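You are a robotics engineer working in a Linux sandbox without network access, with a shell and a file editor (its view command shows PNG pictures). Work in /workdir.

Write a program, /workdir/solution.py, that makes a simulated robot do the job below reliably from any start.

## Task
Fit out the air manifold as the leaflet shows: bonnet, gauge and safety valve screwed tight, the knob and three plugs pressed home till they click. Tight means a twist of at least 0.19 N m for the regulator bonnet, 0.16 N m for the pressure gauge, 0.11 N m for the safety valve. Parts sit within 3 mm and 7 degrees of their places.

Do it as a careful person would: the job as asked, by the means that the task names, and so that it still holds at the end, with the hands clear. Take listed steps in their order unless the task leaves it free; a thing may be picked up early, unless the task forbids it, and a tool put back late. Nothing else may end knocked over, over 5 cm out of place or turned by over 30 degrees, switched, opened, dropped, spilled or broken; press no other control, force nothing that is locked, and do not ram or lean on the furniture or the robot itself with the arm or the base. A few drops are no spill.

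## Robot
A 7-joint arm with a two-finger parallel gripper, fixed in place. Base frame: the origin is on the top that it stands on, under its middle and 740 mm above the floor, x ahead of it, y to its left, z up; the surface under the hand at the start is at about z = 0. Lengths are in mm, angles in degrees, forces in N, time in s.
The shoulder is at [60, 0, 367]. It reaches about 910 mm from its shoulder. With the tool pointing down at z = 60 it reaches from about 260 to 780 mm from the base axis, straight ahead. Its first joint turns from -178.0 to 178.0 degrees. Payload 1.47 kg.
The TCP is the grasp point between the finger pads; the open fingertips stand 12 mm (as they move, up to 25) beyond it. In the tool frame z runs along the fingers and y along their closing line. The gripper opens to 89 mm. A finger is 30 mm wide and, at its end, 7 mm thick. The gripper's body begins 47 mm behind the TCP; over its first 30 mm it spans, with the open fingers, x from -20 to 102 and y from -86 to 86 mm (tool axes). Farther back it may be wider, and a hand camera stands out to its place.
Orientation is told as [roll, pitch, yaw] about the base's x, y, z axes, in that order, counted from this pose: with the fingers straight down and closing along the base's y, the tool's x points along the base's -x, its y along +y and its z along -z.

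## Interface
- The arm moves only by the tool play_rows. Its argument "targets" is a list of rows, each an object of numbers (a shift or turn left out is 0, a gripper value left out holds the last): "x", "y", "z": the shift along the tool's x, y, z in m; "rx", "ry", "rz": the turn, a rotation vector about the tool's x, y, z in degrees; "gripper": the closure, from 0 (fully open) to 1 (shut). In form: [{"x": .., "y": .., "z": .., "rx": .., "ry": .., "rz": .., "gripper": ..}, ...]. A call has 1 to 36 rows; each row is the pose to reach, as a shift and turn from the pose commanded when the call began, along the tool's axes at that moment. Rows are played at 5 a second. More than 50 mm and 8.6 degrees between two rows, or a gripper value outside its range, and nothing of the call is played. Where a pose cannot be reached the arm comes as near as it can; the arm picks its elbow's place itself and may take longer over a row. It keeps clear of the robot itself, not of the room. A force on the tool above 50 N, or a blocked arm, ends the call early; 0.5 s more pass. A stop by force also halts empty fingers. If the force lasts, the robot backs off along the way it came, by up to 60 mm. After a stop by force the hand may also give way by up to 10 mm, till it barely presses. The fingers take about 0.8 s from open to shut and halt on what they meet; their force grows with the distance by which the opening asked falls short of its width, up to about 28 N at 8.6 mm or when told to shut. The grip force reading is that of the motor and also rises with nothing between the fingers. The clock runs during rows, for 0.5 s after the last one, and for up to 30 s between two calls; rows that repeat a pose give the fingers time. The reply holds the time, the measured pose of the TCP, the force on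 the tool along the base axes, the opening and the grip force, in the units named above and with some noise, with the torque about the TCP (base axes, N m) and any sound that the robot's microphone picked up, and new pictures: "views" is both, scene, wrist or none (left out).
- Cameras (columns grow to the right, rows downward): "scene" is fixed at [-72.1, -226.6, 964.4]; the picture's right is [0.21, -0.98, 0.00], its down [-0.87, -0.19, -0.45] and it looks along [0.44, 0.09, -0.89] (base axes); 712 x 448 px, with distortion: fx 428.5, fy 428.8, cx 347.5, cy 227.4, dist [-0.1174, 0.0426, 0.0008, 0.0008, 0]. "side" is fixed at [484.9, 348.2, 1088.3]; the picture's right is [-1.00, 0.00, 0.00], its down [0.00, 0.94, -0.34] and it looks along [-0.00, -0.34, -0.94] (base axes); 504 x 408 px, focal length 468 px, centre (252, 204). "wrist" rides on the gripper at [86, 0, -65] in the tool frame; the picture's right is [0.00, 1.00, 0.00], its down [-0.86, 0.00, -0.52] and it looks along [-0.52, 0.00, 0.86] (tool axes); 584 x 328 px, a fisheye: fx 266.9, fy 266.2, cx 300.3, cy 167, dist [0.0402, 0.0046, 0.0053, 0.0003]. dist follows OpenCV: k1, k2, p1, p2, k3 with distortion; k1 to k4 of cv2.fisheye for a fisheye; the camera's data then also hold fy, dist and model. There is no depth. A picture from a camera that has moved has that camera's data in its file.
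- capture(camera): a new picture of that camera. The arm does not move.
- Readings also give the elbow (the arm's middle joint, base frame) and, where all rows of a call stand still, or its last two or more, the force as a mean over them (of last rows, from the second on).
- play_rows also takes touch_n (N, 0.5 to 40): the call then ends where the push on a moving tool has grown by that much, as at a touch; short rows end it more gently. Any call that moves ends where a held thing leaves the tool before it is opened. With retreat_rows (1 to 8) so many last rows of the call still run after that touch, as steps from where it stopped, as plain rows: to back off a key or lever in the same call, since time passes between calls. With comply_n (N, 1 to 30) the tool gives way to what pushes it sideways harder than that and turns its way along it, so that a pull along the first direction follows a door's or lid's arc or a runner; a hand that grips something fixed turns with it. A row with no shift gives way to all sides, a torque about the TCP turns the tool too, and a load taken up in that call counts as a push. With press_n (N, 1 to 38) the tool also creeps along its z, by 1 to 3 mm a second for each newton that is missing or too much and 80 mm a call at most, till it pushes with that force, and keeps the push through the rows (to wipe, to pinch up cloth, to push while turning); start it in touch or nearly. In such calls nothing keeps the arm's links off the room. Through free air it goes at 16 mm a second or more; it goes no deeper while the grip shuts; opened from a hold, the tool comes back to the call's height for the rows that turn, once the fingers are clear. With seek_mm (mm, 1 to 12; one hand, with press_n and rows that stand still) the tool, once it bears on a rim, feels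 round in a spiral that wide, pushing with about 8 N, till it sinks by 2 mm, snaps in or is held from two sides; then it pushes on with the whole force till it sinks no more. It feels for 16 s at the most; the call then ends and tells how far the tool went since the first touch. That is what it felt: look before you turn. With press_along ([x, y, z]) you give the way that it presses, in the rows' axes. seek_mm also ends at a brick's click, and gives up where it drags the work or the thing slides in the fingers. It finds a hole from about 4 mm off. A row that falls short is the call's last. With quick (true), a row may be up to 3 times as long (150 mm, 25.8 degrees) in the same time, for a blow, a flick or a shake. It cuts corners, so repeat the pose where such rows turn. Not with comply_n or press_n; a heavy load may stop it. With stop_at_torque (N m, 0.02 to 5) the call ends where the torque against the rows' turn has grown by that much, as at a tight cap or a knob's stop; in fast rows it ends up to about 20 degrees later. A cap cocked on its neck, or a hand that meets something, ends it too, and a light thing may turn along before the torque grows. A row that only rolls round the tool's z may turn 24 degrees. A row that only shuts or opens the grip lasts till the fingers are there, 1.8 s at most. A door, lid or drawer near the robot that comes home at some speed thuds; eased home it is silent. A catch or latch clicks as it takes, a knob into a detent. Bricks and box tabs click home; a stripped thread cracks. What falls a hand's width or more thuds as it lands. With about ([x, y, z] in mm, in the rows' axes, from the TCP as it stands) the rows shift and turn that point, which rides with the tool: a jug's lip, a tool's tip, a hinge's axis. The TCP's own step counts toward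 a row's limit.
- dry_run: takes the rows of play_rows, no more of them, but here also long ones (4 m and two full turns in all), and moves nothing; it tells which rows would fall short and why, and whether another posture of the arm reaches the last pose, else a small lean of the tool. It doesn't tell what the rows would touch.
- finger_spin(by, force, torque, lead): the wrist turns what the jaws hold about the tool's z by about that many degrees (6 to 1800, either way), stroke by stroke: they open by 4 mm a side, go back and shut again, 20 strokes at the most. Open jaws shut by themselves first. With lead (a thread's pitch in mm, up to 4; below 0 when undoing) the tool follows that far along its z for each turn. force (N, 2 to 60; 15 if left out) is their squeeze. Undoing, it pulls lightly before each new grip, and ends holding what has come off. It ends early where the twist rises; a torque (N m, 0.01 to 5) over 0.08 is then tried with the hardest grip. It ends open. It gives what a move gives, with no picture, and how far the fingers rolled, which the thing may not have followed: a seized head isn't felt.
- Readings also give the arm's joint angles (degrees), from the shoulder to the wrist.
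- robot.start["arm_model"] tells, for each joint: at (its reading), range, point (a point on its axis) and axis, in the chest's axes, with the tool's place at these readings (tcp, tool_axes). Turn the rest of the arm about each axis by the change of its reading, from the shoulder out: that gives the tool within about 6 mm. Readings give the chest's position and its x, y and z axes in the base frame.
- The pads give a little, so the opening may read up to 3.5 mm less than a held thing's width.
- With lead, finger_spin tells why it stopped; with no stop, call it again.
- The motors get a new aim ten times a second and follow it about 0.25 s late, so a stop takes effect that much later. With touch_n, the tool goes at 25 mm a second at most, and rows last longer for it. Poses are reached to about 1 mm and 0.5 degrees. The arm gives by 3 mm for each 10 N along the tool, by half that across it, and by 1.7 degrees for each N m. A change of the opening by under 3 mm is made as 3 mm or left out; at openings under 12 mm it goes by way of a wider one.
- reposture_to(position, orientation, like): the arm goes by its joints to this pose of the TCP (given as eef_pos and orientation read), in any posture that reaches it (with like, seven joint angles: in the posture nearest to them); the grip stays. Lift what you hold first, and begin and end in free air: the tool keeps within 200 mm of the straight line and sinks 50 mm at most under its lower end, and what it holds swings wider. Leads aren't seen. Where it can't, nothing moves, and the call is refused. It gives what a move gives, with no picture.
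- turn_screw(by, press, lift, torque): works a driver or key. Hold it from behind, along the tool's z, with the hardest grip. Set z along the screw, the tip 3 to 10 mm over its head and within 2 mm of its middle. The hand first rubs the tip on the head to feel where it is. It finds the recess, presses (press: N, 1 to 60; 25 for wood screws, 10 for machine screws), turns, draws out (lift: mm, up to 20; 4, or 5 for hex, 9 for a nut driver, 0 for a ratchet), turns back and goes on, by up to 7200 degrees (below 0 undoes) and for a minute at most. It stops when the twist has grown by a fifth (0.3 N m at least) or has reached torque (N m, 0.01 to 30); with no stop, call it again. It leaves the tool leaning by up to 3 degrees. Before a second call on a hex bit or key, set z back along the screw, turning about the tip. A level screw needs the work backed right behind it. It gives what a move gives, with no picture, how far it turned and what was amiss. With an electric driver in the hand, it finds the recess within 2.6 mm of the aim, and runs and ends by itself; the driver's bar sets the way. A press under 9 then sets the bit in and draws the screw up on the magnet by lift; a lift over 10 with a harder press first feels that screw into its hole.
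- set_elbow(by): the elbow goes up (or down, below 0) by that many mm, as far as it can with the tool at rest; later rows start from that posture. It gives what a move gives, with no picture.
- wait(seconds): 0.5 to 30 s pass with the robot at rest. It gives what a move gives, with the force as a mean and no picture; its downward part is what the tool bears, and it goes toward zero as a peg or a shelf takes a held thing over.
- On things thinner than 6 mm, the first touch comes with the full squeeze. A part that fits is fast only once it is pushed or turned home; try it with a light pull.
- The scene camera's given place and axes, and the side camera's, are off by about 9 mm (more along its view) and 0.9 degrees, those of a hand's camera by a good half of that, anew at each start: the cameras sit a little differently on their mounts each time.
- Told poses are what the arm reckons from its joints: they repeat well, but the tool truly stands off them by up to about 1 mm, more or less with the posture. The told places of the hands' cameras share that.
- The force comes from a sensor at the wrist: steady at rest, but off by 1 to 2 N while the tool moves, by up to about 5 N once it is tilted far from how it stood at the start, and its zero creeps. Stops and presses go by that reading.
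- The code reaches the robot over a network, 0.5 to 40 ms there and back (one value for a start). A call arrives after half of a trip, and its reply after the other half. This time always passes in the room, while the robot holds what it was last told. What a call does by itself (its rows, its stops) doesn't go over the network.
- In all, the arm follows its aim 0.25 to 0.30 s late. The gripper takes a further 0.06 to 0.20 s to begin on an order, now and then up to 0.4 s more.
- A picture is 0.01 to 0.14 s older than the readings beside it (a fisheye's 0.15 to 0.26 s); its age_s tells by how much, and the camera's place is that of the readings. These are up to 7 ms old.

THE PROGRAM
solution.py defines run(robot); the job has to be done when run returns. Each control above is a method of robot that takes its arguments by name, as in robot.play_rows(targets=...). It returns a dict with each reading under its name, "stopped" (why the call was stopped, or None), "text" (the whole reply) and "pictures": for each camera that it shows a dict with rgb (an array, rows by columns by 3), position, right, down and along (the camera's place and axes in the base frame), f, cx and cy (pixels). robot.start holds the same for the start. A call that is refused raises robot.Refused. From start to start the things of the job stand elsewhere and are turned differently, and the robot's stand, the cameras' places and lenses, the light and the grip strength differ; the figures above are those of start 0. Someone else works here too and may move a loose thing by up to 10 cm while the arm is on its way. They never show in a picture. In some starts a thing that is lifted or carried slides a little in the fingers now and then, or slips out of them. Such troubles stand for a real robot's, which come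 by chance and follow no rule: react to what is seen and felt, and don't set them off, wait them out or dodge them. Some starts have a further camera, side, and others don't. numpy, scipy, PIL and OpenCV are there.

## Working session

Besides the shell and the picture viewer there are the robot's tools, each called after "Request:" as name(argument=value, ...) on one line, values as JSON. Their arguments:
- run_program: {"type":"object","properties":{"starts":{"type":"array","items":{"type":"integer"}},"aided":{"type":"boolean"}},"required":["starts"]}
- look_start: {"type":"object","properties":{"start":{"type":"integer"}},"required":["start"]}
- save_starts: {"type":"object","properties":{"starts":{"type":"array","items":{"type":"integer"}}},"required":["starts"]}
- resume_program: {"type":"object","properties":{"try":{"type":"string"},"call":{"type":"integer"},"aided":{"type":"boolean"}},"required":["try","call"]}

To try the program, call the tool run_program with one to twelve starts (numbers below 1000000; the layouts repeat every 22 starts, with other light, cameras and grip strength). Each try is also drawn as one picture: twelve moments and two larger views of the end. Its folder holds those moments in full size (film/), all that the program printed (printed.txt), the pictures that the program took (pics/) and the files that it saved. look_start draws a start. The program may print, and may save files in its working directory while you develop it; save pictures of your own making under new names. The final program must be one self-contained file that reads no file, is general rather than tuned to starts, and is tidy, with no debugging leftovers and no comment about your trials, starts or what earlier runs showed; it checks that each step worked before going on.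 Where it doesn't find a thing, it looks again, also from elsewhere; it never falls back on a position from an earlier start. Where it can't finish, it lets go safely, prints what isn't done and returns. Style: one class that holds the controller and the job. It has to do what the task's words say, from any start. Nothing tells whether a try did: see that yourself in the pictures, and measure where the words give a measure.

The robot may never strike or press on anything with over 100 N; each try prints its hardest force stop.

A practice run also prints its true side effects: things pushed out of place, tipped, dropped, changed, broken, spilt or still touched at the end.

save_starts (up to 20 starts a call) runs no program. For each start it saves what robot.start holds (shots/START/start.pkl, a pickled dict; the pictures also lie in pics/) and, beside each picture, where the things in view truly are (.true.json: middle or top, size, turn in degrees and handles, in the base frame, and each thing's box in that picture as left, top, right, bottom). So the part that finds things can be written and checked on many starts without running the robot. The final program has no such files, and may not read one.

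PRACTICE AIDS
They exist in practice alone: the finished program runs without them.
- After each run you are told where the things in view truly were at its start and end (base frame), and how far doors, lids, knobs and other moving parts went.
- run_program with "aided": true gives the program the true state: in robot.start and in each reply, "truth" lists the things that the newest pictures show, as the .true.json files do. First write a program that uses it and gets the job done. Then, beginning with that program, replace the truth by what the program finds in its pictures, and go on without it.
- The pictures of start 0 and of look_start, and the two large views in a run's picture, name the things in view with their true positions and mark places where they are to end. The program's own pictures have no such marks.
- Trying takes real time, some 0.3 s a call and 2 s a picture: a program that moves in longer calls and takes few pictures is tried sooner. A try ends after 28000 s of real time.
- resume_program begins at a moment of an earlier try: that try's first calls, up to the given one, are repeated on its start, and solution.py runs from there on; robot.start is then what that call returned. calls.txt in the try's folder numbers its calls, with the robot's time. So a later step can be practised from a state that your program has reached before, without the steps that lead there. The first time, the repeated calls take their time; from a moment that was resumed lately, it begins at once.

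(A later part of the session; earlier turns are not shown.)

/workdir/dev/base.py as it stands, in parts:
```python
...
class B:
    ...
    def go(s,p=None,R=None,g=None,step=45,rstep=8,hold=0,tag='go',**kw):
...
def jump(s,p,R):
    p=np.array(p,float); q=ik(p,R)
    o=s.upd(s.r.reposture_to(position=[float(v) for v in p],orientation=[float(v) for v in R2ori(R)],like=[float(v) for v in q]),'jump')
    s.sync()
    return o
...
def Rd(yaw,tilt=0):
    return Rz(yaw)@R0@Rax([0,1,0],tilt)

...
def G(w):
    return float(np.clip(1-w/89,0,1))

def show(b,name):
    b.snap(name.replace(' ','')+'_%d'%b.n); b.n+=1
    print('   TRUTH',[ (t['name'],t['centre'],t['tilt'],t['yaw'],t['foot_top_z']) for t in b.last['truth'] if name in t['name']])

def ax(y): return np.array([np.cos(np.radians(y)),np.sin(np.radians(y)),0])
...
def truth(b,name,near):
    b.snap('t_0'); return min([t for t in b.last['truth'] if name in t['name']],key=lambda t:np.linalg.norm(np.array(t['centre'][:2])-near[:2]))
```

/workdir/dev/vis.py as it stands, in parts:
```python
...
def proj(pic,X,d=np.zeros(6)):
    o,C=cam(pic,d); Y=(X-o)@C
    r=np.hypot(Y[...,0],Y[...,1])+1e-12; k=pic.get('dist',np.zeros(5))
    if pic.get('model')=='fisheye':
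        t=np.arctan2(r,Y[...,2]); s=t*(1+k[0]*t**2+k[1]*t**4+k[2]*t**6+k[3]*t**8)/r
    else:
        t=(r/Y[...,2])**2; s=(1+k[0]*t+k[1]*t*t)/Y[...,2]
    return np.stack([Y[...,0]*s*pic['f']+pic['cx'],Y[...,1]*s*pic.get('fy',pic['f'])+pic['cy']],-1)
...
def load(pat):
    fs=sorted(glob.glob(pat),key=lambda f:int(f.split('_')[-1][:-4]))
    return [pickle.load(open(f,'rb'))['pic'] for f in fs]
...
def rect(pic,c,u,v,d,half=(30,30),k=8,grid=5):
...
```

```bash
cd /workdir; ls -la --time-style=full-iso runs | tail -5; cat runs/01[1-4]*/printed.txt | grep -vE "^go|^jump"
```

```text
drwxr-xr-x  4 agent agent 4096 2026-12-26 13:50:39.576839675 +0000 010_start0
drwxr-xr-x  4 agent agent 4096 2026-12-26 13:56:09.532853592 +0000 011_start15
drwxr-xr-x  4 agent agent 4096 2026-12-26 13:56:10.068853615 +0000 011_start16
drwxr-xr-x  4 agent agent 4096 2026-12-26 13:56:05.696853431 +0000 011_start18
drwxr-xr-x  4 agent agent 4096 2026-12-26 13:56:07.472853506 +0000 011_start19
fast [-0.4  -0.18  0.  ] down [-0.3  -0.08 -0.5 ] wait [-0.2  -0.08  0.  ] slow [ 0.1  -0.08 -0.6 ] slow [ 0.   -0.18 -0.6 ] slow [0.   0.02 0.3 ]
   corr [-0.2  -0.08 -0.8 ] [-0.3  -0.28  0.4 ] [-0.3  -0.28  0.3 ] [0.7  0.12 0.3 ] 14.2
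fast [ 0.1  -0.35 -0.4 ] down [0.2  0.35 0.2 ] wait [0.   0.25 0.5 ] slow [-0.2   0.05  0.2 ] slow [0.3  0.15 0.  ] slow [-0.5   0.15 -0.1 ]
   corr [ 0.8   0.15 -0.2 ] [-0.3   0.05 -0.4 ] [-0.6   0.05  0.7 ] [ 0.8   0.25 -0.4 ] 23.7
fast [-0.23  0.22 -0.5 ] down [ 0.17  0.12 -0.7 ] wait [ 0.17  0.02 -0.5 ] slow [ 0.17 -0.18 -0.2 ] slow [0.07 0.02 0.4 ] slow [ 0.27 -0.08  0.1 ]
   corr [ 0.07 -0.08  0.1 ] [ 0.17 -0.08  0.2 ] [ 0.17 -0.08  0.1 ] [ 0.17 -0.08  0.1 ] 33.3
fast [ 0.1  -0.38  0.2 ] down [-0.2  -0.48  0.4 ] wait [-0.2  -0.48  0.2 ] slow [-0.2  -0.48  0.1 ] slow [ 0.2  -0.48 -0.1 ] slow [ 0.3  -0.08 -0.2 ]
   corr [ 0.3  -0.08  0.  ] [-0.6   0.72  0.  ] [-0.6  -0.38  0.  ] [ 0.5  -0.48 -0.2 ] 14.3
fast [-0.2  -0.35 -0.3 ] down [-0.3  -0.15  0.1 ] wait [-0.3  -0.15  0.  ] slow [ 0.   -0.05  0.  ] slow [ 0.4  -0.05 -0.3 ] slow [-0.3  -0.15 -0.1 ]
   corr [-0.3  -0.15  0.  ] [ 0.8  -0.15 -0.4 ] [-0.4  -0.15  0.6 ] [ 0.4   0.05 -0.3 ] 23.8
fast [ 0.17 -0.88  0.2 ] down [0.27 0.12 0.3 ] wait [0.17 0.02 0.2 ] slow [0.17 0.12 0.9 ] slow [0.47 0.02 0.6 ] slow [0.57 0.22 0.4 ]
   corr [-0.33  0.02  0.5 ] [-0.23  0.02  0.6 ] [ 0.67  0.32 -0.5 ] [-0.03 -0.98 -0.5 ] 34.9
fast [0.4  0.02 0.3 ] down [0.3  0.22 0.4 ] wait [0.1  0.22 0.5 ] slow [-0.1  -0.38  0.  ] slow [-0.1  -0.08 -0.5 ] slow [-0.2  -0.18 -0.5 ]
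   corr [-0.2  -0.18 -0.4 ] [-0.3   0.82  0.6 ] [ 0.9  -0.38  0.7 ] [-0.1  -0.28 -0.5 ] 13.1
fast [-0.1  -0.05 -0.3 ] down [0.1  0.05 0.  ] wait [ 0.   -0.05  0.  ] slow [ 0.2  -0.05 -0.4 ] slow [-0.4   0.25 -0.3 ] slow [-0.1   0.15  0.5 ]
   corr [ 0.1  -0.05 -0.7 ] [-0.1   0.25  0.1 ] [0.   0.25 0.1 ] [0.   0.25 0.1 ] 22.6
fast [ 0.17  0.12 -0.8 ] down [-0.23  0.42 -0.4 ] wait [-0.33  0.42 -0.1 ] slow [-0.33  0.52 -0.6 ] slow [-0.33  0.52 -0.5 ] slow [-0.23  0.42  0.6 ]
   corr [-0.33 -0.68 -0.8 ] [-0.23  0.42  0.6 ] [ 0.77  0.32 -0.6 ] [-0.23  0.22  0.3 ] 32.0
fast [ 0.2   0.12 -0.5 ] down [ 0.1  -0.08  0.4 ] wait [-0.1  -0.28  0.1 ] slow [-0.1  -0.08 -0.4 ] slow [-0.1  -0.38 -0.6 ] slow [-0.2  -0.28  0.3 ]
   corr [-0.1  -0.28  0.4 ] [ 0.   -0.08 -0.7 ] [-0.2   0.92  0.1 ] [ 0.   -0.08  0.2 ] 13.5
fast [-0.3  -0.55 -0.5 ] down [-0.1  -0.15  0.  ] wait [-0.4  -0.15  0.1 ] slow [-0.3  -0.15 -0.4 ] slow [-0.5  -0.15 -0.6 ] slow [ 0.2  -0.05  0.1 ]
   corr [0.2  0.05 0.2 ] [0.2  0.05 0.2 ] [0.2  0.05 0.2 ] [ 0.    0.05 -0.2 ] 22.8
fast [ 0.17 -0.08 -0.1 ] down [ 0.27 -0.18  0.3 ] wait [-0.03 -0.38  0.3 ] slow [0.17 0.12 0.1 ] slow [0.17 0.32 0.8 ] slow [0.17 0.32 0.  ]
   corr [0.27 0.32 0.2 ] [0.27 0.32 0.2 ] [-0.63 -0.78  0.5 ] [ 0.37  0.42 -0.6 ] 33.4
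```

```bash
cd /workdir; ls; ls dev runs; cat dev/base.py; cat dev/vis.py
```

```text
dev
pics
runs
shots
solution.py
start0
dev:
base.py
e1.py
e2.py
e3.py
e4.py
e5.py
e6.py
e7.py
e8.py
vis.py

runs:
003_start0
004_start0
005_start16
006_start0
007_start0
008_start0
009_start0
010_start0
011_start15
011_start16
011_start18
011_start19
import numpy as np, cv2, pickle, time
from scipy.spatial.transform import Rotation as Rot
T0=time.time()
R0=np.diag([-1.,1,-1])
def ori2R(o): return Rot.from_euler('xyz',o,degrees=True).as_matrix()@R0
def R2ori(R): return Rot.from_matrix(R@R0).as_euler('xyz',degrees=True)
def unit(v):
    v=np.array(v,float); return v/np.linalg.norm(v)
def Rz(a): return Rot.from_euler('z',a,degrees=True).as_matrix()
def Rax(ax,a): return Rot.from_rotvec(unit(ax)*np.radians(a)).as_matrix()
CAMP=np.array([86.,0,-65]); CAMR=np.array([[0,1,0],[-.8556,0,-.5177],[-.5177,0,.8556]]).T
class B:
    def __init__(s,robot):
        s.r=robot; s.last=robot.start
        s.p=np.array(s.last['eef_pos'],float); s.R=ori2R(s.last['orientation']); s.n=0
    def upd(s,o,tag=''):
        s.last=o
        print(tag,'t',o['time_s'],'pos',o['eef_pos'],'ori',o['orientation'],'F',o['force'],'T',o['ft_torque'],'w',o['grip_width'],o['grip_force'],('STOP '+o['stopped'][:150]) if o['stopped'] else '')
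        ex=[l for l in o['text'].split('\n') if not l.startswith(('joints allow','stopped in')) and l.split(':')[0] not in ('stopped','time_s','eef_pos','orientation','force','ft_torque','grip_width','grip_force','joint angles','elbow','chest position','chest axes')]
        if ex: print('   >>',ex)
        if o['stopped'] and 'passed its limit' in o['stopped']: raise SystemError('hit')
        return o
    def sync(s):
        s.p=np.array(s.last['eef_pos'],float); s.R=ori2R(s.last['orientation'])
    def go(s,p=None,R=None,g=None,step=45,rstep=8,hold=0,tag='go',**kw):
        p=s.p if p is None else np.array(p,float); R=s.R if R is None else R
        rv=Rot.from_matrix(s.R.T@R).as_rotvec()
        n=max(1,int(np.ceil(np.linalg.norm(p-s.p)/step)),int(np.ceil(np.degrees(np.linalg.norm(rv))/rstep)))
        p0,Ra=s.p.copy(),s.R.copy()
        poses=[(p0+(p-p0)*i/n,Ra@Rot.from_rotvec(rv*i/n).as_matrix()) for i in range(1,n+1)]+[(p,R)]*hold
        for k in range(0,len(poses),36):
            rows=[]
            for q,Q in poses[k:k+36]:
                d=s.R.T@(q-s.p)/1000; r=np.degrees(Rot.from_matrix(s.R.T@Q).as_rotvec())
                row=dict(x=d[0],y=d[1],z=d[2],rx=r[0],ry=r[1],rz=r[2])
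                if g is not None: row['gripper']=g
                rows.append({a:float(b) for a,b in row.items()})
            o=s.upd(s.r.play_rows(targets=rows,**kw),tag)
            s.sync()
            if o['stopped'] or kw.get('press_n') or kw.get('comply_n'): break
        return o
    def snap(s,name,cam='wrist'):
        o=s.r.capture(camera=cam)
        pic=o['pictures'][cam]; s.last['truth']=o.get('truth')
        pickle.dump(dict(pic=pic,eef=o.get('eef_pos'),ori=o.get('orientation'),truth=o.get('truth'),w=o.get('grip_width')),open(f'{name}.pkl','wb'))
        return pic
    def cam_pose(s,pos,target,down=(0,0,-1)):
        a=unit(np.array(target,float)-pos); d=unit(np.array(down,float)-a*np.dot(a,down)); r=np.cross(d,a)
        R=np.array([r,d,a]).T@CAMR.T
        return np.array(pos,float)-R@CAMP,R
JP=np.array([[60,0,367],[60,0,367],[60,0,660],[112.5,0,660],[35,0,1002.5],[35,0,1002.5],[-41,0,1099.5]],float)
JA=np.array([[0,0,1],[0,1,0],[0,0,1],[0,1,0],[0,0,1],[0,1,0],[0,0,1]],float)
JLO=np.array([-175,-116,-175,-3,-175,-95,-175.]); JHI=np.array([175,118,175,181,175,178,175.])
def fk(q):
    R=np.eye(3); t=np.zeros(3); P=[];A=[]
    for i in range(7):
        P.append(R@JP[i]+t); A.append(R@JA[i])
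        c,s=np.cos(np.radians(q[i])),np.sin(np.radians(q[i]))
        Q=np.array([[c,-s,0],[s,c,0],[0,0,1]]) if JA[i,2] else np.array([[c,0,s],[0,1,0],[-s,0,c]])
        t=t+R@(JP[i]-Q@JP[i]); R=R@Q
    return R@np.array([-41,0,1249.4])+t,R@np.diag([-1.,-1,1]),np.array(P),np.array(A)
def ik1(p,R,q):
    q=np.array(q,float)
    for it in range(80):
        t,T,P,A=fk(q)
        e=np.r_[p-t,200*Rot.from_matrix(R@T.T).as_rotvec()]
        if np.abs(e).max()<.05: return q
        J=np.r_[np.cross(A,t-P).T,200*A.T]
        W=np.diag([1,1,.15,1,1,1,1.]); Jw=J@W
        d=np.degrees(W@Jw.T@np.linalg.solve(Jw@Jw.T+100*np.eye(6),e)); d*=min(1,25/np.abs(d).max())
        q=q+d
        for j in (4,6): q[j]=(q[j]+180)%360-180
        q=np.clip(q,JLO+1,JHI-1)
def ik(p,R):
    az=np.degrees(np.arctan2(p[1],p[0]-60)); best=None
    for j5,j6 in((0,60),(0,-40),(80,60),(-80,60)):
        for j7 in (0,120,-120):
            q=ik1(p,R,[az,10,0,110,j5,j6,j7])
            if q is not None:
                c=abs(q[2])*2+abs(q[4])*.5+max(0,abs(q[6])-150)*3
                if best is None or c<best[0]: best=(c,q)
    return None if best is None else best[1]
def jump(s,p,R):
    p=np.array(p,float); q=ik(p,R)
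    o=s.upd(s.r.reposture_to(position=[float(v) for v in p],orientation=[float(v) for v in R2ori(R)],like=[float(v) for v in q]),'jump')
    s.sync()
    return o
B.jump=jump
def Rd(yaw,tilt=0):
    return Rz(yaw)@R0@Rax([0,1,0],tilt)

def tip(w): return 12+np.sqrt(55**2-(35.465-(89-w)/2)**2)-42.04
def G(w):
    return float(np.clip(1-w/89,0,1))

def show(b,name):
    b.snap(name.replace(' ','')+'_%d'%b.n); b.n+=1
    print('   TRUTH',[ (t['name'],t['centre'],t['tilt'],t['yaw'],t['foot_top_z']) for t in b.last['truth'] if name in t['name']])

def ax(y): return np.array([np.cos(np.radians(y)),np.sin(np.radians(y)),0])
Z=np.array([0,0,1.])
def truth(b,name,near):
    b.snap('t_0'); return min([t for t in b.last['truth'] if name in t['name']],key=lambda t:np.linalg.norm(np.array(t['centre'][:2])-near[:2]))
import numpy as np, cv2, pickle, glob
from scipy.spatial.transform import Rotation as Rot
from scipy.optimize import least_squares
from scipy.ndimage import map_coordinates
def cam(pic,d=np.zeros(6)):
    C=np.array([pic['right'],pic['down'],pic['along']],float).T
    C=Rot.from_matrix(C).as_matrix()
    return np.array(pic['position'])+C@d[:3], C@Rot.from_rotvec(np.radians(d[3:])).as_matrix()
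def proj(pic,X,d=np.zeros(6)):
    o,C=cam(pic,d); Y=(X-o)@C
    r=np.hypot(Y[...,0],Y[...,1])+1e-12; k=pic.get('dist',np.zeros(5))
    if pic.get('model')=='fisheye':
        t=np.arctan2(r,Y[...,2]); s=t*(1+k[0]*t**2+k[1]*t**4+k[2]*t**6+k[3]*t**8)/r
    else:
        t=(r/Y[...,2])**2; s=(1+k[0]*t+k[1]*t*t)/Y[...,2]
    return np.stack([Y[...,0]*s*pic['f']+pic['cx'],Y[...,1]*s*pic.get('fy',pic['f'])+pic['cy']],-1)
def ray(pic,uv,d=np.zeros(6)):
    o,C=cam(pic,d); uv=np.array(uv,float); k=pic.get('dist',np.zeros(5))
    x=(uv[...,0]-pic['cx'])/pic['f']; y=(uv[...,1]-pic['cy'])/pic.get('fy',pic['f']); r=np.hypot(x,y)+1e-12; t=r.copy()
    if pic.get('model')=='fisheye':
        for _ in range(10): t=r/(1+k[0]*t**2+k[1]*t**4+k[2]*t**6+k[3]*t**8)
    else:
        for _ in range(10): t=r/(1+k[0]*t**2+k[1]*t**4)
        t=np.arctan(t)
    return o,np.stack([np.sin(t)*x/r,np.sin(t)*y/r,np.cos(t)],-1)@C.T
def onz(pic,uv,z,d=np.zeros(6)):
    o,v=ray(pic,uv,d); return o+v*((z-o[2])/v[...,2])[...,None]
def tri(pics,uvs,d=np.zeros(6)):
    A=np.zeros((3,3));b=np.zeros(3)
    for p,uv in zip(pics,uvs):
        o,v=ray(p,uv,d); M=np.eye(3)-np.outer(v,v); A+=M; b+=M@o
    return np.linalg.solve(A,b)
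def load(pat):
    fs=sorted(glob.glob(pat),key=lambda f:int(f.split('_')[-1][:-4]))
    return [pickle.load(open(f,'rb'))['pic'] for f in fs]
np.set_printoptions(precision=2,suppress=True,linewidth=200)
def rect(pic,c,u,v,d,half=(30,30),k=8,grid=5):
    a,b=np.meshgrid(np.arange(-half[0],half[0],1/k),-np.arange(-half[1],half[1],1/k))
    uv=proj(pic,np.array(c,float)+a[...,None]*np.array(u,float)+b[...,None]*np.array(v,float),d).astype(np.float32)
    im=cv2.remap(pic['rgb'][...,::-1].copy(),uv[...,0],uv[...,1],cv2.INTER_CUBIC)
    im=(255*(im/255.)**.7).astype(np.uint8)
    if grid:
        for x in range(-half[0],half[0]):
            for y in range(-half[1],half[1]):
                if x%grid==0 and y%grid==0: cv2.circle(im,(int((x+half[0])*k),int((y+half[1])*k)),2 if x%(2*grid)==0 and y%(2*grid)==0 else 1,(255,255,0) if x and y else (255,0,255),-1)
    return im
CIRC=[(0,45,16.4),(0,45,6.8),(70,33,6.8),(130,33,6.8),(175,61.3,11.2),(215,61.3,11.2),(255,61.3,11.2)]
def calib(P,boss,ang):
    G=[cv2.GaussianBlur(p['rgb'].astype(np.float32),(0,0),.6) for p in P]
    a=np.linspace(0,2*np.pi,48,endpoint=False); ring=np.c_[np.cos(a),np.sin(a),0*a]
    x=np.r_[np.zeros(6),boss,0,ang]
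    def pts(x,i):
        s,z,r=CIRC[i]; return x[6:9]+[s*np.cos(np.radians(x[9])),s*np.sin(np.radians(x[9])),z]+r*ring
    def res(x): return np.concatenate([((proj(P[k],pts(x,i),x[:6])-m)*n).sum(1)[ok] for k,i,ok,m,n in M]+[x[:3]/5,x[3:6]])
    for w in (12,10,8,5,3,2,1.5):
        M=[]
        for k,p in enumerate(P):
            for i in range(len(CIRC)):
                if w>4 and i==1: continue
                uv=proj(p,pts(x,i),x[:6]); t=np.roll(uv,-1,0)-np.roll(uv,1,0); n=np.c_[t[:,1],-t[:,0]]; n/=np.linalg.norm(n,axis=1)[:,None]
                if uv[:,0].min()<60 or uv[:,0].max()>520 or uv[:,1].min()<6 or uv[:,1].max()>(320 if 230<uv[:,0].mean()<400 else 200): continue
                s=np.arange(-w-.5,w+.51,.25); q=uv[:,None]+n[:,None]*s[None,:,None]
                I=np.stack([map_coordinates(G[k][...,c],[q[...,1],q[...,0]],order=1) for c in range(3)],-1)
                g=np.linalg.norm(I[:,4:]-I[:,:-4],axis=-1)*np.exp(-.5*(s[2:-2]/w)**2); j=g.argmax(1); ok=(g.max(1)>10)&(j>0)&(j<g.shape[1]-1)
                M.append((k,i,ok,uv+n*s[2:-2][j][:,None],n))
        r=least_squares(res,x,loss='cauchy',f_scale=w/5); x=r.x
    print(x,np.median(np.abs(r.fun)))
    return x
```

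View /workdir/start0/pics/000_scene.png

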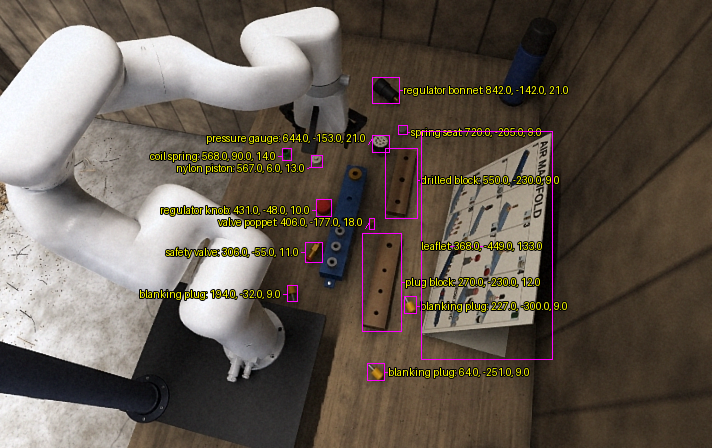

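View /workdir/start0/pics/000_wrist.png

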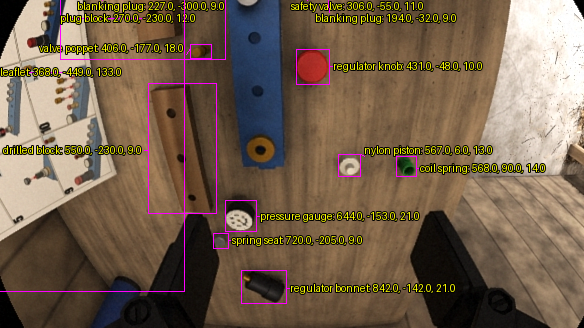

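```bash
cd /workdir; cat dev/e4.py; echo ------; cat dev/e5.py; echo ------; cat dev/e6.py; echo -----; cat dev/e7.py; ls runs/010_start0 runs/009_start0; cat shots/0/*wrist*.true.json | head -c 2500; ls shots/0
```

```text
def run(robot):
    b=B(robot)
    b.jump([400,-100,250],Rd(180))
    for g in (.2,.4,.6,.7,.8,.9,1,.5): b.go(g=g,tag=f'g{g}')
    b.snap('fing_0')
    b.go(g=1); b.snap('fing_1')
    b.go([480,-20,60]); b.go([480,-20,10],touch_n=3,tag='table')
    b.go([480,-20,100]); b.go([490,-110,100]); b.go([490,-110,40],touch_n=3,tag='top'); b.go([490,-110,110])
    b.go([350,-110,110]); b.go([350,-110,70],touch_n=3,tag='fit'); b.go([350,-110,130])
    BOSS=np.array([525.3,-110])
    def top(xy,h,d,depth,zplace,name,yaw=180,yaw2=225):
        z=h-depth+tip(d)
        b.go([b.p[0],b.p[1],170]); b.go([*xy,170],Rd(yaw2),g=G(d+20)); b.go([*xy,z+15]);b.go([*xy,z],step=10)
        b.go(g=G(d-3),tag='c1'); b.go(g=G(d+14)); b.go([*xy,z],Rd(yaw),step=10); b.go(g=G(d-9),tag='grip '+name)
        b.go([*xy,170]); b.snap(name+'_0'); b.go([*BOSS,170],Rd(180)); b.go([*BOSS,z+zplace+6],hold=1); b.go([*BOSS,z+zplace+4],hold=1); b.snap(name+'_1')
        b.go([*BOSS,z+zplace-30],touch_n=3,step=3,tag='touch '+name); print('   FOOT',b.p[2]-z)
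        b.go(g=G(d+14)); b.go([*BOSS,170]); b.snap(name+'_2')
        print([ (t['name'],t['centre'],t['tilt'],t['foot_top_z']) for t in b.last['truth'] if name in t['name']])
    top([406,-177],36,12,10,45,'poppet',yaw=270,yaw2=180)
    top([567,6],16,28,12,60,'piston',yaw=180,yaw2=225)
    top([568,90],28,20,14,75,'spring',yaw=180,yaw2=270)
    top([720,-205],18,24,8,92,'seat',yaw=180,yaw2=270)
------
def run(robot):
    b=B(robot)
    xy=[644,-153]; z=48
    b.go([*xy,170],Rd(270),g=G(70)); b.go([*xy,z+15]);b.go([*xy,z],step=10)
    b.go(g=G(41),tag='c1'); b.go(g=G(58)); b.go([*xy,z],Rd(180),step=10); b.go(g=G(35),tag='grip')
    P=[455.3,-110.1]
    b.go([*xy,190]); show(b,'gauge'); b.go([*P,190],Rd(135)); b.go([*P,z+40],hold=1); b.go([*P,z+37],hold=1)
    b.go([*P,z+10],touch_n=3,step=3,tag='touch'); print('   FOOT',b.p[2]-z); show(b,'gauge')
    for i in range(2):
        b.go(R=b.R@Rax([0,0,1],40),rstep=10,press_n=4,tag='turn'); print('   FOOT',b.p[2]-z)
    show(b,'gauge')
    b.go(g=G(54)); show(b,'gauge'); b.go(R=Rd(135),rstep=20)
    for i in range(4):
        o=b.upd(robot.finger_spin(by=360,force=15,torque=.22,lead=1.3),'spin'); b.sync(); show(b,'gauge')
------
def run(robot):
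    b=B(robot)
    S=np.array([420.,30,0])
    def stage(c,yaw,w,wo,yaw2):
        b.go([b.p[0],b.p[1],160]); b.go([*c,160],Rd(yaw),g=G(wo)); b.go([*c,65],hold=1); b.go([*c,26.8],Rd(yaw),step=8,touch_n=5); b.go(g=1,tag='grip')
        b.go([*c,140]); b.go([*S[:2],140],Rd(yaw2)); b.go([*S[:2],34]); b.go([*S[:2],22],touch_n=2,step=4,tag='set'); b.go(g=G(w+16)); b.go([*S[:2],120])
    def tilted(c,down,elev,L,sA,w,P,ztop,name):
        yaw=np.degrees(np.arctan2(down[1],down[0]))+180
        R=Rd(yaw,45); a=down*np.cos(np.radians(elev))+Z*np.sin(np.radians(elev))
        A=c-down*(sA-L/2); A[2]=1.2; p=A-25*R[:,2]+15*R[:,0]
        b.jump(p+[0,0,120],R); b.go(p+[0,0,15],g=G(w+16),hold=1); b.go(p,R,step=6,touch_n=5); b.go(g=1,tag='grip'); 
        tipT=b.R.T@(c+a*L/2-b.p); th=45+elev
        b.go(b.p+[0,0,140]); show(b,name)
        R2=Rd(270,-th); q=np.array([*P,ztop])-R2@tipT
        b.jump(q+[0,0,90],R2); show(b,name); b.go(q+[0,0,8],R2,hold=1); b.go(q+[0,0,3],R2,hold=1); show(b,name)
        b.go(q-[0,0,14],R2,touch_n=3,step=2,tag='touch'); print('   TIP',b.p+b.R@tipT); show(b,name)
        b.go(g=G(w+14)); show(b,name); b.go(b.p+[0,0,90]); show(b,name)
    stage([288.9,-49.4],162,23,25,90)
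    t=truth(b,'valve',S); print(t)
    tilted(np.array(t['centre']),-ax(t['yaw']),t['tilt']-90,52,30,23,[395.3,-110.1],34,'safety')
    b.jump([300,-250,200],Rd(129))
    stage(np.array([227,-300])-ax(-51)[:2]*8,129,18,30,90)
    t=truth(b,'plug',S); print(t)
    tilted(np.array(t['centre']),ax(t['yaw']),0,39,32,18,[310.3,-110.2],62,'blanking')
    b.jump([310,-110,200],Rd(180)); b.go([310.3,-110.2,130],Rd(180),g=1,hold=1)
    b.go([310.3,-110.2,100],touch_n=3,step=4,tag='top')
    for i in range(14):
        o=b.go(b.p-[0,0,1],hold=2,tag='push')
        if o['force'][2]>32: break
    b.go(b.p+[0,0,40]); show(b,'blanking')

    b.go([310,-110,200]); b.jump([400,-110,200],Rd(180)); b.go([395.3,-110.1,140],Rd(180),g=G(36),hold=1); show(b,'safety')
-----
def run(robot):
    b=B(robot)
    def probe(p,d,R,L,tag):
        b.go([b.p[0],b.p[1],max(b.p[2],p[2])]); b.go(p,R,hold=1); b.go(np.array(p)+np.array(d)*L,R,touch_n=3,step=6,tag=tag); b.go(p,R)
    b.go([490,-45,170],Rd(180),g=1); b.go([490,-45,70])
    for h in (3,12,22,32):
        probe([490,-55,34-h+24.5],[0,-1,0],Rd(180),28,f'side h{h}')
    b.go([490,-55,120]); b.go([350,-70,125])
    for h in (3,15,26):
        probe([350.3,-70,62-h+24.5],[0,-1,0],Rd(180),28,f'fit h{h}')
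    b.go([350,-160,135]);
    for h in (36,46,58):
        probe([350.3,-170,62-h+24.5],[0,1,0],Rd(180),35,f'fit- h{h}')
    b.go([350,-170,200]); b.go([400,50,300])
    a=np.array([-0.0005,-0.341,-0.9401]); C=np.array([484.9,348.2,1088.3]); c=C+a*360
    zt=np.array([1.,0,0]); y=np.cross(zt,a)
    k=0
    for R,g in ((np.array([np.cross(y,zt),y,zt]).T,0),(None,G(30)),(np.array([y,np.cross(zt,y),zt]).T,G(30))):
        if R is not None:
            if k==0: b.jump(c+zt*70,R)
            else: b.go(c+zt*70,R,rstep=8)
        b.go(g=g,hold=2); b.snap(f'hand_{k}','side'); k+=1; print(b.p,b.R)
runs/009_start0:
calls.txt
film
film.png
hand_0.pkl
hand_1.pkl
hand_2.pkl
pics
printed.txt
solution.py

runs/010_start0:
blanking_6.pkl
calls.txt
film
film.png
pics
printed.txt
safety_0.pkl
safety_1.pkl
safety_2.pkl
safety_3.pkl
safety_4.pkl
safety_5.pkl
solution.py
t_0.pkl
pics
start.pklcat: 'shots/0/*wrist*.true.json': No such file or directory
```

```bash
cd /workdir; tail -30 runs/010_start0/printed.txt | cut -c1-330; tail -5 runs/010_start0/calls.txt | cut -c1-200; ls runs/003_start0 | head -40
```

```text
   >> ['mean force: [0.2, 0.1, 1.61]']
go t 170.7 pos [420.2, 30.7, 119.6] ori [-0.4, 0.2, 90.3] F [0.0, 0.2, 0.1] T [-0.04, -0.01, 0.01] w 34.0 0.1 
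{'name': 'blanking plug', 'centre': [194.0, -32.0, 9.0], 'size': [18.0, 18.0, 39.0], 'yaw': -152.0, 'tilt': 90, 'foot_top_z': [0.0, 18.0]}
jump t 172.9 pos [211.4, -22.6, 149.1] ori [-0.2, 44.9, 27.7] F [-0.6, 2.8, -0.2] T [-0.33, -0.05, 0.27] w 34.0 0.1 
go t 174.4 pos [210.7, -23.1, 45.4] ori [-0.2, 45.0, 27.8] F [-0.7, 3.1, -0.2] T [-0.38, -0.05, 0.31] w 34.0 0.1 
go t 175.6 pos [211.8, -22.7, 28.6] ori [-0.1, 45.0, 27.8] F [-0.4, 2.8, -0.2] T [-0.35, -0.01, 0.28] w 34.0 0.1 
grip t 176.8 pos [211.6, -22.6, 28.5] ori [-0.1, 44.9, 27.8] F [-0.6, 3.0, -0.1] T [-0.35, -0.04, 0.3] w 17.9 28.2 
   >> ['mean force: [-0.57, 2.91, -0.21]']
go t 178.2 pos [211.5, -22.9, 168.7] ori [0.2, 45.0, 28.1] F [-0.3, 3.0, -0.4] T [-0.36, 0.01, 0.29] w 17.9 28.3 
   TRUTH [('blanking plug', [194.0, -32.0, 149.0], 90, 84.0, [140.0, 158.0]), ('blanking plug', [64.0, -251.0, 9.0], 90, 57.0, [0.0, 18.0]), ('blanking plug', [228.0, -299.0, 9.0], 90, -52.0, [-2.0, 19.0])]
Traceback (most recent call last):
  File "solution.py", line 127, in run
    tilted(np.array(t['centre']),ax(t['yaw']),0,39,32,18,[310.3,-110.2],62,'blanking')
    ~~~~~~^^^^^^^^^^^^^^^^^^^^^^^^^^^^^^^^^^^^^^^^^^^^^^^^^^^^^^^^^^^^^^^^^^^^^^^^^^^^
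  File "solution.py", line 118, in tilted
    b.jump(q+[0,0,90],R2); show(b,name); b.go(q+[0,0,8],R2,hold=1); b.go(q+[0,0,3],R2,hold=1); show(b,name)
    ~~~~~~^^^^^^^^^^^^^^^
  File "solution.py", line 85, in jump
    o=s.upd(s.r.reposture_to(position=[float(v) for v in p],orientation=[float(v) for v in R2ori(R)],like=[float(v) for v in q]),'jump')
            ~~~~~~~~~~~~~~~~^^^^^^^^^^^^^^^^^^^^^^^^^^^^^^^^^^^^^^^^^^^^^^^^^^^^^^^^^^^^^^^^^^^^^^^^^^^^^^^^^^^^^^^^^^^^^^^^^^^^
Refused: it found no way there; nothing moved
137 174.4 s play_rows
138 175.6 s play_rows
139 176.8 s play_rows
140 178.2 s play_rows
141 178.2 s capture
calls.txt
film
film.png
leaf0.pkl
leaf1.pkl
leaf10.pkl
leaf11.pkl
leaf2.pkl
leaf3.pkl
leaf4.pkl
leaf5.pkl
leaf6.pkl
leaf7.pkl
leaf8.pkl
leaf9.pkl
part0.pkl
part1.pkl
part10.pkl
part11.pkl
part12.pkl
part13.pkl
part2.pkl
part3.pkl
part4.pkl
part5.pkl
part6.pkl
part7.pkl
part8.pkl
part9.pkl
pics
printed.txt
solution.py
```

```bash
cd /workdir; cat > /tmp/a.py <<'E'
import sys; sys.path.insert(0,'dev')
from vis import *
d=np.load('/tmp/d0.npy')[:6]; print(d)
P=[pickle.load(open(f,'rb')) for f in glob.glob('runs/003_start0/*.pkl')+glob.glob('runs/004_start0/*.pkl')]
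P=[p['pic'] if 'pic' in p else p for p in P]
ims=[]
for c in ([842,-142,21],[306,-55,11],[194,-32,9],[227,-300,9],[64,-251,9]):
    c=np.array(c,float)
    def sc(p):
        uv=proj(p,c,d); v=c-p['position']; 
        return np.linalg.norm(v)/max(.05,(-v[2]/np.linalg.norm(v)))**3+(1e9 if not(60<uv[0]<520 and 30<uv[1]<220) else 0)
    p=min(P,key=sc); print(c,p['position'],sc(p))
    ims.append(rect(p,c,[1,0,0],[0,1,0],d,(50,50),3,10))
cv2.imwrite('/tmp/o.png',np.hstack(ims))
E
python /tmp/a.py; grep -n "TRUTH\|TIP\|^{" runs/010_start0/printed.txt | cut -c1-200
```

```text
[-6.87  3.27  0.7  -0.33  0.1   0.25]
[ 842. -142.   21.] [ 728.8 -205.5  180.3] 1000000441.0120293
[306. -55.  11.] [314.9 -55.3 182.3] 172.22711211136453
[194. -32.   9.] [306.6 -17.4 178.5] 355.7462491822638
[ 227. -300.    9.] [ 185.  -302.8  166.8] 181.0557461992787
[  64. -251.    9.] [450.3 -80.1 299.9] 2811.0565717277286
14:{'name': 'safety valve', 'centre': [417.0, 12.0, 12.0], 'size': [23.0, 23.0, 52.0], 'yaw': 163.0, 'tilt': 94, 'foot_top_z': [-5.0, 28.0]}
21:   TRUTH [('safety valve', [423.0, 11.0, 11.0], 94, -166.0, [-4.0, 26.0])]
23:   TRUTH [('safety valve', [423.0, 11.0, 11.0], 94, -166.0, [-4.0, 26.0])]
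26:   TRUTH [('safety valve', [423.0, 11.0, 11.0], 94, -166.0, [-4.0, 26.0])]
28:   TIP [ 396.19316326 -109.64954648   26.67187679]
29:   TRUTH [('safety valve', [423.0, 11.0, 11.0], 94, -166.0, [-4.0, 26.0])]
32:   TRUTH [('safety valve', [423.0, 11.0, 11.0], 94, -166.0, [-4.0, 26.0])]
34:   TRUTH [('safety valve', [423.0, 11.0, 11.0], 94, -166.0, [-4.0, 26.0])]
49:{'name': 'blanking plug', 'centre': [194.0, -32.0, 9.0], 'size': [18.0, 18.0, 39.0], 'yaw': -152.0, 'tilt': 90, 'foot_top_z': [0.0, 18.0]}
56:   TRUTH [('blanking plug', [194.0, -32.0, 149.0], 90, 84.0, [140.0, 158.0]), ('blanking plug', [64.0, -251.0, 9.0], 90, 57.0, [0.0, 18.0]), ('blanking plug', [228.0, -299.0, 9.0], 90, -52.0, [-2.0
```

View /tmp/o.png

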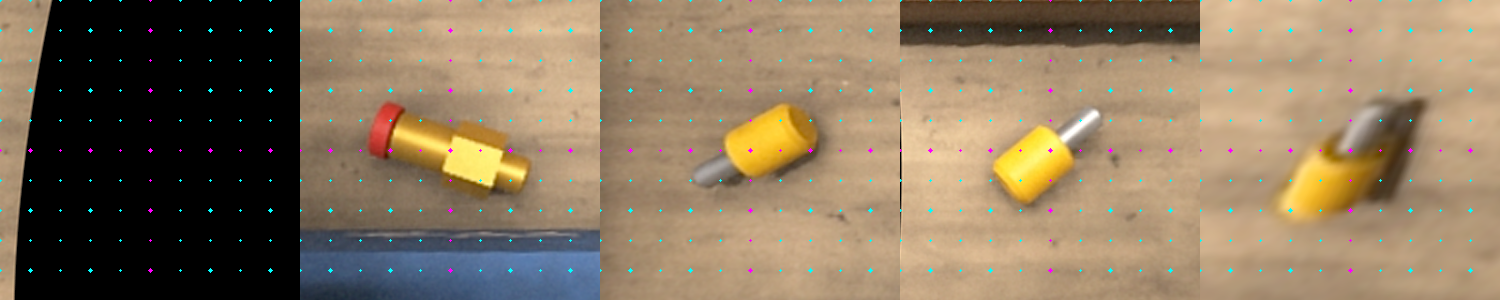

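```bash
cd /workdir; cat > dev/e9.py <<'E'
def run(robot):
    b=B(robot)
    S=np.array([420.,40,0])
    def stage(c,yaw,w,wo,yaw2):
        b.go([b.p[0],b.p[1],160]); b.go([*c,160],Rd(yaw),g=G(wo)); b.go([*c,65],hold=1); b.go([*c,26.8],Rd(yaw),step=8,touch_n=5); b.go(g=1,tag='grip')
        b.go([*c,140]); b.go([*S[:2],140],Rd(yaw2)); b.go([*S[:2],34]); b.go([*S[:2],22],touch_n=2,step=4,tag='set'); b.go(g=G(w+16)); b.go([*S[:2],120])
    def tilted(c,down,elev,L,sA,w,P,ztop,name,deep):
        yaw=np.degrees(np.arctan2(down[1],down[0]))+180
        R=Rd(yaw,50); a=-down*np.cos(np.radians(elev))+Z*np.sin(np.radians(elev))
        A=c-down*(sA-L/2); A[2]=1.5; p=A-25*R[:,2]+15*R[:,0]
        b.jump(p+[0,0,120],R); b.go(p+[0,0,15],g=G(w+16),hold=1); b.go(p,R,step=6,touch_n=5); b.go(g=1,tag='grip'); 
        tipT=b.R.T@(c-a*L/2-b.p); th=40-elev
        b.go(b.p+[0,0,140]); show(b,name)
        R2=Rd(90,-th); print('   AXIS',R2@R.T@a); q=np.array([*P,ztop])-R2@tipT
        b.jump(q+[0,0,90],R2); show(b,name); b.go(q+[0,0,8],R2,hold=1); b.go(q+[0,0,3],R2,hold=1); show(b,name)
        b.go(q-[0,0,deep],R2,touch_n=3,step=2,tag='touch'); print('   TIP',b.p+b.R@tipT); show(b,name)
        b.go(g=G(w+14)); show(b,name); b.go(b.p+[0,0,90]); show(b,name)
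    stage(np.array([227,-300])-ax(45)[:2]*8,225,18,30,270)
    t=truth(b,'plug',S); print(t)
    tilted(np.array(t['centre']),ax(90),0,39,31,18,[310.3,-110.2],62,'blanking',16)
    b.jump([310,-110,200],Rd(180)); b.go([310.3,-110.2,135],Rd(180),g=1,hold=1)
    b.go([310.3,-110.2,100],touch_n=3,step=4,tag='top')
    for i in range(14):
        o=b.go(b.p-[0,0,1.5],hold=2,tag='push')
        if o['force'][2]>32: break
    b.go(b.p+[0,0,60]); show(b,'blanking')
    stage([288.9,-49.4],162,23,27,270)
    t=truth(b,'valve',S); print(t)
    tilted(np.array(t['centre']),ax(90),-4,52,30,23,[395.3,-110.1],34,'safety',14)
    b.jump([400,-110,200],Rd(180)); b.go([395.3,-110.1,140],Rd(180),g=G(36),hold=1); show(b,'safety')
E
cat dev/base.py dev/e9.py > solution.py
```

```text
(no output)
```

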